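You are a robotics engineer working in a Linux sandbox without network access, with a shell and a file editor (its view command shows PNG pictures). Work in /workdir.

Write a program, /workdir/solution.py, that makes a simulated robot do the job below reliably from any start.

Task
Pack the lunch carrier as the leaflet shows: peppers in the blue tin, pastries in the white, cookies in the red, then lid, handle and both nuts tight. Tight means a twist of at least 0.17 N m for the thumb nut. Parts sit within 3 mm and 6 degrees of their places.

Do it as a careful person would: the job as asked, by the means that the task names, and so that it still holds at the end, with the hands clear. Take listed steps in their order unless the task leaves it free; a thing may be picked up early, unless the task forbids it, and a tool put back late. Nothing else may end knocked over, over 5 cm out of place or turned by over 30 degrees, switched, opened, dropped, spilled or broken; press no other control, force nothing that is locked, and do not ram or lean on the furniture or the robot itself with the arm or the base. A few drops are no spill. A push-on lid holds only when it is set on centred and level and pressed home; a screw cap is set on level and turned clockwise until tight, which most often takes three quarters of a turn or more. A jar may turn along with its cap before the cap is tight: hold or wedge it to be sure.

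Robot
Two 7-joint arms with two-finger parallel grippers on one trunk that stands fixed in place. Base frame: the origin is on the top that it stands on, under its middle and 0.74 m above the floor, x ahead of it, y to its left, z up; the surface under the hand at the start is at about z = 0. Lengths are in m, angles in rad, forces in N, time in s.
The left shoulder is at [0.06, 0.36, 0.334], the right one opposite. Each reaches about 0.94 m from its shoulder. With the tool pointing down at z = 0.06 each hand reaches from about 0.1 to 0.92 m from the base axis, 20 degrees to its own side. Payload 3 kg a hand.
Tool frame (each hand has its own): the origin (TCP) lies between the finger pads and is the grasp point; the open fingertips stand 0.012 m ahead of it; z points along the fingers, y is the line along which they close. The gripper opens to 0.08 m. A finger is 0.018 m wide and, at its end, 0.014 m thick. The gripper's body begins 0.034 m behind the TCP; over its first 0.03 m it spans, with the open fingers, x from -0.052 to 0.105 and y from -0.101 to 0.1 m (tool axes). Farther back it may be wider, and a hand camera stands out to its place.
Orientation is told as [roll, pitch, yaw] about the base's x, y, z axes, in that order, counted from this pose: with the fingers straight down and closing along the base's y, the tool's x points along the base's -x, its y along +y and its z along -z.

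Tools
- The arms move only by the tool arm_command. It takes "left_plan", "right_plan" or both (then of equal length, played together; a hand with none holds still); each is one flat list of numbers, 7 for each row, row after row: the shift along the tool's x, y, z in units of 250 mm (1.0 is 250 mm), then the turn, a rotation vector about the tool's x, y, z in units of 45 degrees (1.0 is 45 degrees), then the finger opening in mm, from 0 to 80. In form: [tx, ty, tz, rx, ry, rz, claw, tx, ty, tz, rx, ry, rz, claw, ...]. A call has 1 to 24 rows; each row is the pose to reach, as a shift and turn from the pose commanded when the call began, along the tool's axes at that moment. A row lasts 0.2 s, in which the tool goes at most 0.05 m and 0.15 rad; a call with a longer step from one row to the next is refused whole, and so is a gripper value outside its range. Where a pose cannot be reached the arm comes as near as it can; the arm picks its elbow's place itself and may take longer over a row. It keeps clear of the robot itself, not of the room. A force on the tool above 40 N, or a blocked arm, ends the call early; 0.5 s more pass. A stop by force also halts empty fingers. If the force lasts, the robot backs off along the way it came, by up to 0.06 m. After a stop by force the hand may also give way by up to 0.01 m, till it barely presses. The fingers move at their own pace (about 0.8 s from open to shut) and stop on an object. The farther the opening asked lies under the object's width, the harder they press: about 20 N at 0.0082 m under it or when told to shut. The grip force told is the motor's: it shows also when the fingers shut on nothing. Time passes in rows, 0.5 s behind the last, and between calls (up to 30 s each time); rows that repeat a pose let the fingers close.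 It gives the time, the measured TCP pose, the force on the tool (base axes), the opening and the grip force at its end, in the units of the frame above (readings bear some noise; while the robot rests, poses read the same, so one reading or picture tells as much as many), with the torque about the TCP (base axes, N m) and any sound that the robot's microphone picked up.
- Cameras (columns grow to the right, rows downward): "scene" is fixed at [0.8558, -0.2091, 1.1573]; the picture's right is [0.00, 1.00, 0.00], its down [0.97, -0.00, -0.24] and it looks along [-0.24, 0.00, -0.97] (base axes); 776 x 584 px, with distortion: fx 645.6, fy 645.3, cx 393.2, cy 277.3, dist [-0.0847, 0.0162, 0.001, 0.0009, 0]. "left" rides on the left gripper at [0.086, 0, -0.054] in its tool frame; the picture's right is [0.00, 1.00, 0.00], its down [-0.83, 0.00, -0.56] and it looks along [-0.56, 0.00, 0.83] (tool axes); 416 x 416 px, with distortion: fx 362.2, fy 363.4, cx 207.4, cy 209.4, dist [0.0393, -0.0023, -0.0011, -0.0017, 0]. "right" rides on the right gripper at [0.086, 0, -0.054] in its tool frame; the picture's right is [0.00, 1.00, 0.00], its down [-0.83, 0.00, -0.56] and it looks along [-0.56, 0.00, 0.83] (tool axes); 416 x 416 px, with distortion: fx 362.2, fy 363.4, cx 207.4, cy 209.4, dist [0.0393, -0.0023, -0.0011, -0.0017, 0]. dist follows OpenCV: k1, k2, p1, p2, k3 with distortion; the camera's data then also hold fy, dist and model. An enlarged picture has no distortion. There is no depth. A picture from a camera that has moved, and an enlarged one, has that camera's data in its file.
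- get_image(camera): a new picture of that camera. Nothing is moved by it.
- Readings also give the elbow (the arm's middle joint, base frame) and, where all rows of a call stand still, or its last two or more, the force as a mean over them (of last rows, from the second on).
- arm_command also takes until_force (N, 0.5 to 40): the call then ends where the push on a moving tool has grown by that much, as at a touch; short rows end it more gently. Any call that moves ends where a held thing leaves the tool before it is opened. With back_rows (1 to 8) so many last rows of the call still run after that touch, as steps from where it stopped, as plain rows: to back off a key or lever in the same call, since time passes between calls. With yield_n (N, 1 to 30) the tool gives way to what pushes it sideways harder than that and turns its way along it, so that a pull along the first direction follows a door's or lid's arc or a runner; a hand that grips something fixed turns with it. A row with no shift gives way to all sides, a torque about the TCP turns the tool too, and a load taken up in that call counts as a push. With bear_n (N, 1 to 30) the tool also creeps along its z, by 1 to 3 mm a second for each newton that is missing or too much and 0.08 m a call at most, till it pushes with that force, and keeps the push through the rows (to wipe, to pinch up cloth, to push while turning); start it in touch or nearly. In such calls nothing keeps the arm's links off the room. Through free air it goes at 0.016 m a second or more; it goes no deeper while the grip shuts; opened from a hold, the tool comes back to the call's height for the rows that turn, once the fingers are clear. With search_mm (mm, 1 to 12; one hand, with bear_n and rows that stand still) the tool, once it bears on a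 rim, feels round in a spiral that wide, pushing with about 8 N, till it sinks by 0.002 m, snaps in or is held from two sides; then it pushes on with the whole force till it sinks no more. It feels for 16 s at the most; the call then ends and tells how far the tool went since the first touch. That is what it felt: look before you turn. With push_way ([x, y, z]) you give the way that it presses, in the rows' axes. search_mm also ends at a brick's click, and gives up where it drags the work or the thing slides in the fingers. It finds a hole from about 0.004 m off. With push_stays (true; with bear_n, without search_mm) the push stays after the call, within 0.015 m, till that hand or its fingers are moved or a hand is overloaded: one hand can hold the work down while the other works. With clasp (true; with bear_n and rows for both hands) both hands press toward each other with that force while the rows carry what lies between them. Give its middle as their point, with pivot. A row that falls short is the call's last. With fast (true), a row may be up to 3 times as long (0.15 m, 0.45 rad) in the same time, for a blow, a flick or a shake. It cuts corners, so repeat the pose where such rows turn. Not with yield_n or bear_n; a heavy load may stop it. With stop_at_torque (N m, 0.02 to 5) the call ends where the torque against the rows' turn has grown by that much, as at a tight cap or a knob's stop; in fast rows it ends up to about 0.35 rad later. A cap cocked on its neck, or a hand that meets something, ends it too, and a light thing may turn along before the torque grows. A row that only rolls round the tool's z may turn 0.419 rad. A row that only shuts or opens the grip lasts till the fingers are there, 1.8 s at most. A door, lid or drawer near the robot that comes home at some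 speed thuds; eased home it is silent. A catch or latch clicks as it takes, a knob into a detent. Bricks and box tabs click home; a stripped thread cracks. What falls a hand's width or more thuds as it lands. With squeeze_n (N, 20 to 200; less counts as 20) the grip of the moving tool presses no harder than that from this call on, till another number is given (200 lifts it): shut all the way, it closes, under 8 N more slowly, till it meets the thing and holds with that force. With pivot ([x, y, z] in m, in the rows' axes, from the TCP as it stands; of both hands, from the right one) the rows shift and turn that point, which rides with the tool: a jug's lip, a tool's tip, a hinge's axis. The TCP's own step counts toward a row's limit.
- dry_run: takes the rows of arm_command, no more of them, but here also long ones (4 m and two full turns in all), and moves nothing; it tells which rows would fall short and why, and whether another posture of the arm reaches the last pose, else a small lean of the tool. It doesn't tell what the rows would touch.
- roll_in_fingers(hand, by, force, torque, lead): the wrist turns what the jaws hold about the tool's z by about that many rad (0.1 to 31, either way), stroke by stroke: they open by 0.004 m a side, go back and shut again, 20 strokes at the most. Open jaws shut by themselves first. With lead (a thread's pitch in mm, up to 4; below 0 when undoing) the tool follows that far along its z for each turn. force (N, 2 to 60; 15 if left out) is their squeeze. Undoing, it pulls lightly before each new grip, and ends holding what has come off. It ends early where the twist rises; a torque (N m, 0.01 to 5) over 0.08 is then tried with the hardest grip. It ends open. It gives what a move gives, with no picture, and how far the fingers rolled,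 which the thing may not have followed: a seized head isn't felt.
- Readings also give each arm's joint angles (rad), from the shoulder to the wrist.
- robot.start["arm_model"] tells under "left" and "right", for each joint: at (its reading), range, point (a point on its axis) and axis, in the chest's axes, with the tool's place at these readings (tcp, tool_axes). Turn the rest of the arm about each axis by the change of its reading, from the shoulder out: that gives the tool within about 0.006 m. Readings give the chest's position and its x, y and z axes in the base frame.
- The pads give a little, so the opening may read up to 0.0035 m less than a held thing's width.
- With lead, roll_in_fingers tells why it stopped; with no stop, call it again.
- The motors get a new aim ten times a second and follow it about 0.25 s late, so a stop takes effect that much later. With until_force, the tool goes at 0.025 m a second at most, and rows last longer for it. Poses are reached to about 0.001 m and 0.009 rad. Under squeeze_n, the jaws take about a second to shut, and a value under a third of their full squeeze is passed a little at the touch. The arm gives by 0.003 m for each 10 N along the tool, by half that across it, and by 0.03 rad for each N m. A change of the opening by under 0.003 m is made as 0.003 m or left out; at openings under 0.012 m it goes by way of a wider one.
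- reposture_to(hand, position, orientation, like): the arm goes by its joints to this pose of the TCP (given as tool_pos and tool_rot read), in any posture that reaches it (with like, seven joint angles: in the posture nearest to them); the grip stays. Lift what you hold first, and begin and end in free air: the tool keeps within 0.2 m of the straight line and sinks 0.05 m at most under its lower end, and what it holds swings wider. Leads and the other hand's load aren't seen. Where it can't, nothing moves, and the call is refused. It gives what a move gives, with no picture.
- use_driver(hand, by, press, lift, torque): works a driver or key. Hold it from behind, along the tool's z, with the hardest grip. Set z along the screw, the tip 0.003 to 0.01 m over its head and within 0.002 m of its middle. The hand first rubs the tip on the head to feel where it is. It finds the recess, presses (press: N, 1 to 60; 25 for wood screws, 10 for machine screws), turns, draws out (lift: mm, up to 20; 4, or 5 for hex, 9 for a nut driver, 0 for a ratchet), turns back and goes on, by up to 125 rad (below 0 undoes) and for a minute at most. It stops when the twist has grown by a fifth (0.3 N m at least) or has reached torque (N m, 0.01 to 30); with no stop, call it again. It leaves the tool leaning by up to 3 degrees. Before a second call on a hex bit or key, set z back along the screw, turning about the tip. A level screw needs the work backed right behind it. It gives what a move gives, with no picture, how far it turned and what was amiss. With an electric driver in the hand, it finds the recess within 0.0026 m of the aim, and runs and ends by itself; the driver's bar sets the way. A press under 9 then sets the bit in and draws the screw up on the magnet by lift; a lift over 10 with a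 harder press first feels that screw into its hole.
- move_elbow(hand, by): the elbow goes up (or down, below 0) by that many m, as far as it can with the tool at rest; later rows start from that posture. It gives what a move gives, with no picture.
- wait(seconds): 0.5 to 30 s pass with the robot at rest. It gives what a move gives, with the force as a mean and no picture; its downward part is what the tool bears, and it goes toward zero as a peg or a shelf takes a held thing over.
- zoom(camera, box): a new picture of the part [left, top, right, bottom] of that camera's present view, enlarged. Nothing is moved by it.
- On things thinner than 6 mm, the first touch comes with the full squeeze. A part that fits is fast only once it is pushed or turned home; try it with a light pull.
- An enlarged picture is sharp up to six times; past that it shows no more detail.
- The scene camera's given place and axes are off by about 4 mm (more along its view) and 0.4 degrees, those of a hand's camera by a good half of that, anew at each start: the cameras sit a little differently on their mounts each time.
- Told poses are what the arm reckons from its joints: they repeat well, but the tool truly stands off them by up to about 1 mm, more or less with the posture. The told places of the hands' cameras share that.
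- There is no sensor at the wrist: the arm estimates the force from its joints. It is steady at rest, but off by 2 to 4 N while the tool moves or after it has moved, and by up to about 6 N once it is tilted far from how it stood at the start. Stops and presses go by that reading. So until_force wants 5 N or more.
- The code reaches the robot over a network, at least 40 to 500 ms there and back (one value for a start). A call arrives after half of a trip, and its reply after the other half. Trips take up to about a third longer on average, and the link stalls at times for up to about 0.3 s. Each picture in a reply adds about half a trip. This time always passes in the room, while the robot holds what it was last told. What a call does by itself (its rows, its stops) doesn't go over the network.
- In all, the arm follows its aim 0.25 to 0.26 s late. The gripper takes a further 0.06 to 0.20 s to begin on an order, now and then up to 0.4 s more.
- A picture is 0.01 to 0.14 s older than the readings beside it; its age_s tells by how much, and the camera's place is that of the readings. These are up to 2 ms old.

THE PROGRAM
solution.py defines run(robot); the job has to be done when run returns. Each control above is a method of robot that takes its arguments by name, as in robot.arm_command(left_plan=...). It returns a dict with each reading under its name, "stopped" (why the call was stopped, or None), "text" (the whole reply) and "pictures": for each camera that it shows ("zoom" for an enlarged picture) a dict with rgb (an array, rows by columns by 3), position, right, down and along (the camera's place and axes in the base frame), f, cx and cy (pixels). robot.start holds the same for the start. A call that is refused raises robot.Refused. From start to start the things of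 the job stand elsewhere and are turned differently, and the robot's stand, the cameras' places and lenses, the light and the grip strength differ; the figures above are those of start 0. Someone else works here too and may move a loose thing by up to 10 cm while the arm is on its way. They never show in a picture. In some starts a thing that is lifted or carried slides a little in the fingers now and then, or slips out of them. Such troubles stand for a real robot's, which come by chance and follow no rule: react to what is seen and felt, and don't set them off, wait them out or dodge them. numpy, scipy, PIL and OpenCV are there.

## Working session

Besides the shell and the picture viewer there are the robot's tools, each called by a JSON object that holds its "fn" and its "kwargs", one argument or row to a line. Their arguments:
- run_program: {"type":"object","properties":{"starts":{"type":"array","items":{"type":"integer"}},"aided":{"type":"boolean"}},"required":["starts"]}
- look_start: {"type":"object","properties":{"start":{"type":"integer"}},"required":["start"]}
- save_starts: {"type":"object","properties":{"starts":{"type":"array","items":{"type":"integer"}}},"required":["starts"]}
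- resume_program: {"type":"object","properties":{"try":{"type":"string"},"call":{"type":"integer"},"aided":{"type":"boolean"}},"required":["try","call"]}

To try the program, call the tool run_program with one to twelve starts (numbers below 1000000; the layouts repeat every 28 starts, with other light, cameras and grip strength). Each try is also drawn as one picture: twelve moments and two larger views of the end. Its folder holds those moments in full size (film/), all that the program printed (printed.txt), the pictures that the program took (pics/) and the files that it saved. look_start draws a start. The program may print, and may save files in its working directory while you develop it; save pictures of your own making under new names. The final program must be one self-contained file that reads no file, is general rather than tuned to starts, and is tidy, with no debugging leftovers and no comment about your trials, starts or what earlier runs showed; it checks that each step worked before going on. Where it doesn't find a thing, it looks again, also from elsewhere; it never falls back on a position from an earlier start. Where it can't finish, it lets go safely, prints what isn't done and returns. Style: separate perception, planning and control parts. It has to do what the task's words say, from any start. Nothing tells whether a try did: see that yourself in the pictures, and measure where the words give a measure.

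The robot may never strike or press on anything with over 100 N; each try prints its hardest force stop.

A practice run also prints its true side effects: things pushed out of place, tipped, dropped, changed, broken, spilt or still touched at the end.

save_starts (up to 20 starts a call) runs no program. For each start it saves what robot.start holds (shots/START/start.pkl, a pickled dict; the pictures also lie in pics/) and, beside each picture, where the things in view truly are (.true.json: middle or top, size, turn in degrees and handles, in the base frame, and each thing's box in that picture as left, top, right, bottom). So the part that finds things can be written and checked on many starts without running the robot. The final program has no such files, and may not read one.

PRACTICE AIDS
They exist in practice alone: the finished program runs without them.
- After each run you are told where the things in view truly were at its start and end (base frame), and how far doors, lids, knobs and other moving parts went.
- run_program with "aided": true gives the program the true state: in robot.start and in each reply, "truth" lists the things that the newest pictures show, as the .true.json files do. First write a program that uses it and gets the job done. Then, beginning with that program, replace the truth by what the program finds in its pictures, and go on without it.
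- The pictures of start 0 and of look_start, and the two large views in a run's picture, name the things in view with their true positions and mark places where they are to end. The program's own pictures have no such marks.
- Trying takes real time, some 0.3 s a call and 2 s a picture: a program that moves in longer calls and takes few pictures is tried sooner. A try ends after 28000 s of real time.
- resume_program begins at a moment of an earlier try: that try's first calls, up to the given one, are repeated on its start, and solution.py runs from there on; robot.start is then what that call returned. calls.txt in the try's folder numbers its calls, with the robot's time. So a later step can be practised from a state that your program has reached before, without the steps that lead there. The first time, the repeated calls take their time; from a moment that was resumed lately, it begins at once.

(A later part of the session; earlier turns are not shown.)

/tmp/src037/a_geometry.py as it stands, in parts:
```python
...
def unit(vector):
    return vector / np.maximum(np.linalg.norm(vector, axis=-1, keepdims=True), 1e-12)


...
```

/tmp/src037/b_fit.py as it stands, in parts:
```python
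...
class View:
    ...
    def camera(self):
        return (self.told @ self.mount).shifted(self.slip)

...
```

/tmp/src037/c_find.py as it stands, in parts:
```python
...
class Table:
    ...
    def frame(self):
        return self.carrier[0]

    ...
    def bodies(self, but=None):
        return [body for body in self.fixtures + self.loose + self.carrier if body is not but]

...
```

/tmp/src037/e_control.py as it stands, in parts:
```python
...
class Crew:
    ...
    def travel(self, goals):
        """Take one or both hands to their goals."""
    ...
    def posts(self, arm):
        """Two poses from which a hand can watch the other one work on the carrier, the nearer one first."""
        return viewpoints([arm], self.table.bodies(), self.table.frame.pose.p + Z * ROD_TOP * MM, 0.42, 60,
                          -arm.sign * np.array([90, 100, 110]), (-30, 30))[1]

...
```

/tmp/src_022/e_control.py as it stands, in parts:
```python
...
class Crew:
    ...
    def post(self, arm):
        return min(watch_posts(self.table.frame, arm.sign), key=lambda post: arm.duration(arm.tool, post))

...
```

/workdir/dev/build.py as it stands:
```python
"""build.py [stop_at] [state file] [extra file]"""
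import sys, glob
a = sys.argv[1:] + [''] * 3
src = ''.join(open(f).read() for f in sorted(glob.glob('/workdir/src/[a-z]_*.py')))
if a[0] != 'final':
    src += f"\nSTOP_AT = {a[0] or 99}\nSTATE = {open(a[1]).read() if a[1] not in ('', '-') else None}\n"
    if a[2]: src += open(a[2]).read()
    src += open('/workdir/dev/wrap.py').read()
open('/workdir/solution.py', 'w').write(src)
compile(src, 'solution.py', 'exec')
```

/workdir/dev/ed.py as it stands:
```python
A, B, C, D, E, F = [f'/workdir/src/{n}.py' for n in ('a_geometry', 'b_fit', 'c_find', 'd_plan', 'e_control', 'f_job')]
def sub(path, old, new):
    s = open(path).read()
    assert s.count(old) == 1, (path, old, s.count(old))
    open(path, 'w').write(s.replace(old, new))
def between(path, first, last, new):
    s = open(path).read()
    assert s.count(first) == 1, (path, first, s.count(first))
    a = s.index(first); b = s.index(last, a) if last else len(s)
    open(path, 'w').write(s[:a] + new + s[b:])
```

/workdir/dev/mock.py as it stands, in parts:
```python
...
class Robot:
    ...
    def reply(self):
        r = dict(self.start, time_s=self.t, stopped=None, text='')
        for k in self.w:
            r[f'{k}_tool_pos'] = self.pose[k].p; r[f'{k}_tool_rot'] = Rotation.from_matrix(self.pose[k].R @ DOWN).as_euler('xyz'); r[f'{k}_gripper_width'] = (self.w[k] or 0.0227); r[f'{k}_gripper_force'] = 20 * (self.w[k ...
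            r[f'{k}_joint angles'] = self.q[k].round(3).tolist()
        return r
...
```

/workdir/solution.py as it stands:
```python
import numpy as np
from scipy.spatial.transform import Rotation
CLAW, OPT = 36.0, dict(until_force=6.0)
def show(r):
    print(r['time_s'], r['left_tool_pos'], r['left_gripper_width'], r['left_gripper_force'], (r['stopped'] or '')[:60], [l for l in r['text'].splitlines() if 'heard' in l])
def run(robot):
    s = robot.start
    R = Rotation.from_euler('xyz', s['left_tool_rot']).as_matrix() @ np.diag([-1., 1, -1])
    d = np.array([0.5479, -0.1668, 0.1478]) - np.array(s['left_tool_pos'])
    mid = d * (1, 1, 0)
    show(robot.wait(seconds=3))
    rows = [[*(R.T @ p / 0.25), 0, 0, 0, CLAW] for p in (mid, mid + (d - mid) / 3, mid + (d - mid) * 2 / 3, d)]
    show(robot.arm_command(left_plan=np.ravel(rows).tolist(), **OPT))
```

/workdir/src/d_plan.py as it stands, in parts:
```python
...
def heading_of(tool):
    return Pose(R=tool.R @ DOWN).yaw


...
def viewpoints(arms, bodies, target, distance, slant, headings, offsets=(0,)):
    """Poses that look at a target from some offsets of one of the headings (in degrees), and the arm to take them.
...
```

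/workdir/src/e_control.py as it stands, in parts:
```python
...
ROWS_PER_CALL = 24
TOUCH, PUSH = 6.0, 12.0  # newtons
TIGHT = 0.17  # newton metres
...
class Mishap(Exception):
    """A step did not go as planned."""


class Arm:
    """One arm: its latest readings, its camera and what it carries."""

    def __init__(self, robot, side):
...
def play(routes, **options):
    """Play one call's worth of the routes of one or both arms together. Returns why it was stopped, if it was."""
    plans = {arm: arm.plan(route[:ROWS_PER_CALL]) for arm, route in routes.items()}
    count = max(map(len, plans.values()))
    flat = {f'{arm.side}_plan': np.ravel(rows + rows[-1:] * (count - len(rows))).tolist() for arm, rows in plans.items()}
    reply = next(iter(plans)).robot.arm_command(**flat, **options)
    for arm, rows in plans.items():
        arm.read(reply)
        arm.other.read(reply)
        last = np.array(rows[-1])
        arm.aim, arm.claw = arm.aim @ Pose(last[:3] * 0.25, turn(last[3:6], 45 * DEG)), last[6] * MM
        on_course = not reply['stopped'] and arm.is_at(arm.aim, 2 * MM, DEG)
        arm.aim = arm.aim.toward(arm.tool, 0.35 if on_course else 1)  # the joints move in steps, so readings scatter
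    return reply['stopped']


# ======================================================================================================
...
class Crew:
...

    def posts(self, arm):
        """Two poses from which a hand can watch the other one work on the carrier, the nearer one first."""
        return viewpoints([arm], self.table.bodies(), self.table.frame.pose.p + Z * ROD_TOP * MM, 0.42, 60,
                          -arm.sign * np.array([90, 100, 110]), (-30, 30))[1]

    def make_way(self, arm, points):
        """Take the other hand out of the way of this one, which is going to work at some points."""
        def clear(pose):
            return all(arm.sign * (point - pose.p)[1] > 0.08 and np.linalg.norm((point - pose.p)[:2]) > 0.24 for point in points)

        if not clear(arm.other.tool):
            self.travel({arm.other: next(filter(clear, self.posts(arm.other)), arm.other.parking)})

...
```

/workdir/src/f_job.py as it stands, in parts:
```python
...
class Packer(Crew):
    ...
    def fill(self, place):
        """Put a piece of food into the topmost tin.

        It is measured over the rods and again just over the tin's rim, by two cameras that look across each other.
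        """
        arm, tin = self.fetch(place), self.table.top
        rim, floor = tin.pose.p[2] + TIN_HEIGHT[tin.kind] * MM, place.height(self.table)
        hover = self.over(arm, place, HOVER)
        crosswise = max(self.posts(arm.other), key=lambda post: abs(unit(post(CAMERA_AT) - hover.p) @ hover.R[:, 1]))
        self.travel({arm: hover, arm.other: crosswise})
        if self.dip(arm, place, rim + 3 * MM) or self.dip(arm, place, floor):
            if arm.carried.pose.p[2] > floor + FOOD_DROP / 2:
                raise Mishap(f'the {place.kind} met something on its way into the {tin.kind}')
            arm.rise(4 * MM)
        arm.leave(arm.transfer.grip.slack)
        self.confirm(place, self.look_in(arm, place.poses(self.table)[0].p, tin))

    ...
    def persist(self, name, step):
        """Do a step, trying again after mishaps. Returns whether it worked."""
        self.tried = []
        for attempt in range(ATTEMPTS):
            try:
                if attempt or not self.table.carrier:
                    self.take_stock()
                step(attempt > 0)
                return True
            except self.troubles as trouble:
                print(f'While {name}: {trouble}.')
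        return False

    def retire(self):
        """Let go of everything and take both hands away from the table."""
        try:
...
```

View /workdir/v/m.png

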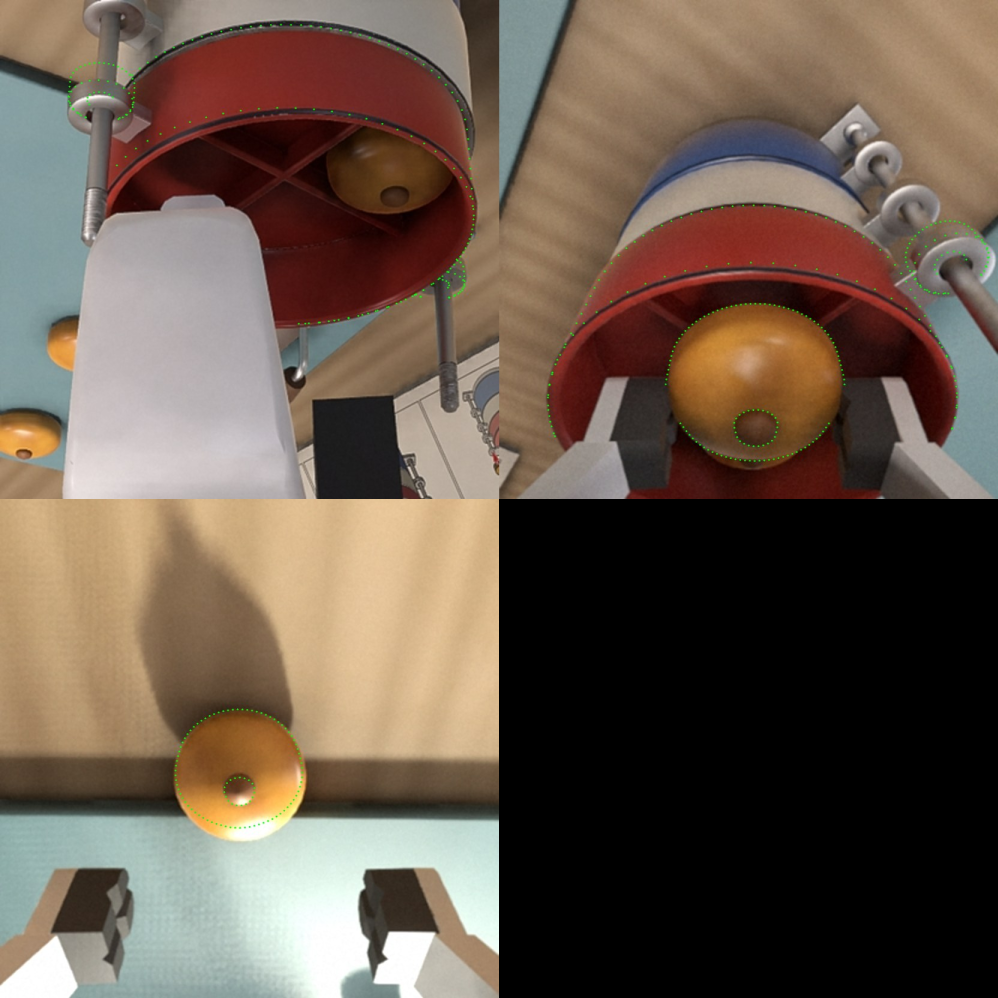

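```bash
cd /workdir; python3 - <<'EOF'
import sys; sys.path.insert(0,'dev')
from ed import *
sub(F, '''        crosswise = max(self.posts(arm.other), key=lambda post: abs(unit(post(CAMERA_AT) - hover.p) @ hover.R[:, 1]))
        self.travel({arm: hover, arm.other: crosswise})
''', '''        self.travel({arm: hover, arm.other: self.post_across(arm.other, hover)})
''')
between(E, "    def posts(self", "    def make_way", '''    def posts(self, arm, headings=(90, 100, 110), offsets=(-30, 30)):
        """Two poses from which a hand can watch the other one work on the carrier, the nearer one first."""
        return viewpoints([arm], self.table.bodies(), self.table.frame.pose.p + Z * ROD_TOP * MM, 0.42, 60,
                          -arm.sign * np.array(headings), offsets)[1]

    def post_across(self, arm, tool):
        """A pose from which a hand sees what the other one holds: not behind its body, and not in line with its camera."""
        headings = sorted(range(60, 141, 10), key=lambda heading: abs(np.cos(2 * (arm.sign * heading * DEG + heading_of(tool)))))
        return self.posts(arm, headings[:3], (0,))[0]

''')
sub(E, "TOUCH, PUSH = 6.0, 12.0", "TOUCH, PUSH = 7.0, 12.0")
EOF
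sed -n 400,408p runs/037_start108/log.txt | cut -c1-400; sed -n 341,350p runs/037_start95/log.txt | cut -c1-400; sed -n 895,924p runs/037_start95/log.txt | cut -c1-330
```

```text
[ 272  536.0]     arm {'right_plan': 2} r [ 417.6 -454.1   65.3] h25.2 F[-0.7 -0.6  1. ] Tz-0.12 w3.8/41.4  
[ 273  536.0]  fit062 holds | red tin p=[ 393.9  -404.3    32.57] yaw=23.0 tilt=0.9 q=0.84 d=[-0.34 -0.46 -0.47] r=[-0.76  0.1  -1.89] slips [[-0.4, 1.0, 0.1]] paint 1.00 cpu 0.2
[ 273  536.0] pick -> True cpu 0.6
[ 274  539.6]     arm {'right_plan': 12} r [ 533.  -160.1  210.1] h112.0 F[-0.5 -1.7  0.8] Tz-0.01 w3.5/42.2  
[ 276  542.4]     arm {'left_plan': 9} l [391.3  64.  364.2] h-69.6 F[-1.   1.1  0. ] Tz-0.15 w52.8/0.1  
[ 277  542.4] gauge right  frame
[ 277  542.4]  fit063 gauge | red tin p=[ 482.96 -185.45  174.26] yaw=111.3 tilt=3.0 q=0.46 d=[ 1.44 -3.31 -3.85] r=[-2.66 -0.05  1.69] | frame p=[ 480.22 -182.94   -0.  ] yaw=109.8 tilt=0.0 q=0.66 d=[-1.15 -0.69 -0.  ] r=[-0.  0. -0.] slips [[-0.3, -0.0, 0.4], [-0.4, 0.7, 1.0]] paint 1.00 cpu 2.1
[ 277  542.4] MISHAP in gauge the red tin is not held as was thought
[ 277  542.4] take_stock
[ 235  420.3]     arm {'right_plan': 2} r [ 375.7 -316.    64.4] h82.5 F[-0.5  0.4 -1.8] Tz-0.07 w3.3/36.7  
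[ 236  420.3]  fit057 holds | red tin p=[ 323.24 -310.07   24.27] yaw=81.7 tilt=4.6 q=0.82 d=[ 0.34 -0.98 -4.38] r=[ 0.13 -0.4   0.02] slips [[-0.8, 0.3, 1.0]] paint 1.00 cpu 0.2
[ 236  420.3] pick -> True cpu 0.5
[ 237  423.6]     arm {'right_plan': 7} r [ 531.  -165.4  215. ] h89.0 F[-1.9 -1.8 -2.4] Tz-0.26 w3.3/37.4  
[ 239  426.2]     arm {'left_plan': 9} l [644.4  35.6 362.1] h-129.9 F[-1.   0.4 -0.7] Tz0.2 w52.5/0.0  
[ 240  426.2] gauge right  frame
[ 240  426.2]  fit058 gauge | red tin p=[ 476.08 -163.03  175.24] yaw=89.8 tilt=1.8 q=0.56 d=[ 0.32  2.43 -3.91] r=[ 1.11 -1.43  0.44] | frame p=[ 475.21 -166.45   -0.  ] yaw=89.4 tilt=0.0 q=0.64 d=[-0.09 -1.03  0.  ] r=[0. 0. 0.] slips [[-0.5, 0.1, 0.3], [-0.8, -0.4, -0.2]] paint 1.00 cpu 1.7
[ 240  426.2] MISHAP in gauge the red tin is not held as was thought
[ 240  426.2] take_stock
[ 241  426.2]  fit059 holds | red tin p=[ 475.85 -163.2   176.91] yaw=89.5 tilt=2.3 q=0.91 d=[ 0.05  2.01 -2.26] r=[ 1.65 -1.5   0.08] slips [[-0.2, -0.5, 0.5]] paint 1.00 cpu 0.2
[ 681 1110.5]     arm {'left_plan': 4} l [ 471.9 -238.7  167.7] h-145.0 F[-1.7  0.9 -1.9] Tz0.2 w30.3/0.1  
[ 682 1110.5]  fit154 offset_of | nut p=[ 470.75 -240.29  152.58] yaw=0.0 tilt=0.0 q=0.81 d=[-1.15 -1.59  0.16] r=[ 0. -0.  0.] slips [[0.3, 0.4, -2.5]] paint 1.00 cpu 0.1
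[ 683 1111.7]     arm {'left_plan': 1} l [ 471.4 -239.   167.6] h-144.9 F[-1.2  1.  -1.6] Tz0.2 w30.3/0.0  
[ 684 1113.5]     arm {'left_plan': 6} l [ 472.1 -239.4  167.2] h-34.6 F[-2.4  2.2 -1.5] Tz0.22 w30.3/0.0  
[ 685 1113.5]  fit155 offset_of | nut p=[ 472.28 -240.34  152.57] yaw=-0.0 tilt=0.0 q=0.85 d=[ 0.18 -0.94  0.15] r=[-0. -0. -0.] slips [[-0.0, 0.2, -2.4]] paint 1.00 cpu 0.1
[ 686 1114.6]     arm {'left_plan': 1} l [ 471.3 -240.5  167.5] h-34.9 F[-1.4  1.9 -1.3] Tz0.22 w30.3/0.0  
[ 687 1116.4]     arm {'left_plan': 4, 'squeeze_n': 25.79} l [ 471.9 -239.9  167.6] h-34.8 F[-0.8  4.9 -1.4] Tz0.23 w23.7/23.7  
[ 688 1118.5]     arm {'left_plan': 4} l [ 470.7 -240.5  167.4] h-115.2 F[-2.8 -0.6 -2.3] Tz0.14 w22.9/20.5  
[ 689 1120.0]     arm {'left_plan': 2} l [ 470.3 -240.2  167.5] h-144.9 F[-2.5  0.5 -1.5] Tz0.1 w24.4/22.5  
[ 689 1120.0] twist 
[ 690 1124.5]     arm {'left_plan': 8, 'squeeze_n': 25.58} l [ 471.3 -239.9  166.9] h-34.8 F[-0.1  0.8 -0.5] Tz0.14 w23.3/21.3  
[ 691 1125.3]     arm {'left_plan': 1} l [ 471.2 -239.9  167.2] h-39.5 F[-2.1 -0.6 -1.2] Tz0.32 w23.7/23.5  
[ 692 1126.1]     arm {'left_plan': 1} l [ 471.2 -239.9  167.3] h-44.4 F[-2.  -0.4 -1.9] Tz0.27 w24.1/24.0  
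[ 693 1127.5]     arm {'left_plan': 1} l [ 471.4 -240.1  167.5] h-49.4 F[-1.6  1.7 -2.8] Tz0.24 w24.4/21.8  
[ 694 1128.3]     arm {'left_plan': 1} l [ 471.4 -240.1  167.7] h-54.6 F[-1.3  0.9 -3.3] Tz0.19 w24.4/21.8  
[ 695 1129.2]     arm {'left_plan': 1} l [ 471.4 -240.1  167.9] h-59.8 F[-0.3  2.1 -1. ] Tz0.17 w24.1/21.6  
[ 696 1130.7]     arm {'left_plan': 1} l [ 471.1 -239.9  168.1] h-64.7 F[-1.7  1.7  1. ] Tz0.09 w24.1/20.7  
[ 697 1132.5]     arm {'left_plan': 1} l [ 471.1 -240.1  167.9] h-69.6 F[-1.1  1.7  2.2] Tz0.11 w23.3/21.5  
[ 698 1133.3]     arm {'left_plan': 1} l [ 471.  -240.1  167.7] h-74.7 F[-2.8  1.2  0.1] Tz0.04 w22.9/19.3  
[ 699 1134.1]     arm {'left_plan': 1} l [ 471.  -240.   167.7] h-79.6 F[-2.   1.7 -0.5] Tz0.31 w22.9/19.7  
[ 700 1134.9]     arm {'left_plan': 1} l [ 470.9 -240.   167.6] h-84.5 F[-0.7  1.8 -1.4] Tz0.28 w23.3/21.4  
[ 701 1136.4]     arm {'left_plan': 1} l [ 470.9 -240.   167.6] h-84.5 F[-0.7  1.9 -1.2] Tz0.07 w30.3/0.1  
[ 701 1136.4] twist -> 0.21 cpu 0.1
[ 702 1137.2]     arm {'left_plan': 1} l [ 470.9 -240.   167.6] h-84.5 F[-0.7  1.9 -1.2] Tz0.08 w30.3/0.1  
[ 703 1138.2]     arm {'left_plan': 2} l [ 471.3 -239.9  215.8] h-84.6 F[-1.9  2.3 -2.7] Tz0.21 w30.3/0.0  
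[ 705 1141.2]     arm {'right_plan': 9} r [ 644.  -366.6  363.4] h130.1 F[-2.7 -2.   0. ] Tz-0.19 w38.9/0.1  
[ 706 1141.2]  fit156 fit_placed | nut p=[ 470.7  -239.14  154.3 ] yaw=90.2 tilt=1.7 q=0.83 d=[-4.65 -2.89  2.5 ] r=[-1.54 -0.61 -0.  ] | frame p=[ 474.33 -168.11   -0.  ] yaw=90.0 tilt=0.0 q=0.49 d=[-0.72 -2.02 -0.  ] r=[-0.   -0.   -0.22] slips [[-0.0, 0.5, 0.2], [0.5, 0.1, 1.0]] paint 1.00 cpu 2.2
[ 706 1141.2] MISHAP in screw the nut does not sit in its place
[ 706 1141.2] take_stock
[ 706 1141.2] survey
```

```bash
cd /workdir; python3 - <<'EOF'
import sys; sys.path.insert(0,'dev')
from ed import *
sub(E, '''    """A step did not go as planned."""
''', '''    """A step did not go as planned."""


class Breakage(Mishap):
    """A part is beyond repair, so that trying again is of no use."""
''')
sub(E, '''  # the joints move in steps, so readings scatter
''', '''  # the joints move in steps, so readings scatter
    if 'crash' in reply['text'] and any(arm.load and arm.load.kind in FOODS for arm in plans):
        raise Breakage('the food in the fingers was heard to break')
''')
sub(F, '''                print(f'While {name}: {trouble}.')
        return False
''', '''                print(f'While {name}: {trouble}.')
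                if isinstance(trouble, Breakage):
                    break
        return False
''')
EOF
cat dev/mocks.sh; (time bash dev/mocks.sh 99 6 22 11 20) 2>&1 | tail -30 | cut -c1-250
```

```text
#!/bin/bash
# mocks.sh stop starts...
export OMP_NUM_THREADS=1 OPENBLAS_NUM_THREADS=1
stop=$1; shift
printf '%s\n' "$@" | xargs -P 2 -I{} sh -c "timeout 250 python3 /workdir/dev/mock.py {} $stop > /tmp/m{}.txt 2>&1"
for s in "$@"; do echo "-- $s: $(grep -c '] rearrange' /tmp/mock/$s/log.txt) rearr, $(grep -c ' dry ' /tmp/mock/$s/log.txt) dry"; grep -v "is packed" /tmp/m$s.txt | head -12 | cut -c1-200; done
-- 6: 0 rearr, 0 dry
[591 658] end
start 6 cpu 25 {'elbow': 16.0, 'hinge': 0.593, 'link': 0.07, 'hand': 1.0, 'repost': 0.0}
-- 22: 2 rearr, 0 dry
[644 737] end
start 22 cpu 51 {'elbow': 16.0, 'hinge': 0.842, 'link': 0.07, 'hand': 1.0, 'repost': 1.0}
-- 11: 1 rearr, 0 dry
[624 714] end
start 11 cpu 40 {'elbow': 19.0, 'hinge': 0.493, 'link': 0.043, 'hand': 1.0, 'repost': 0.0}
-- 20: 0 rearr, 0 dry
[592 665] end
start 20 cpu 26 {'elbow': 19.0, 'hinge': 0.538, 'link': 0.043, 'hand': 1.0, 'repost': 0.0}

real	1m19.093s
user	2m20.791s
sys	0m3.099s
```

```bash
cd /workdir; python3 dev/build.py 99 && rm -rf /tmp/src043 && cp -r src /tmp/src043
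```

```text
(no output)
```

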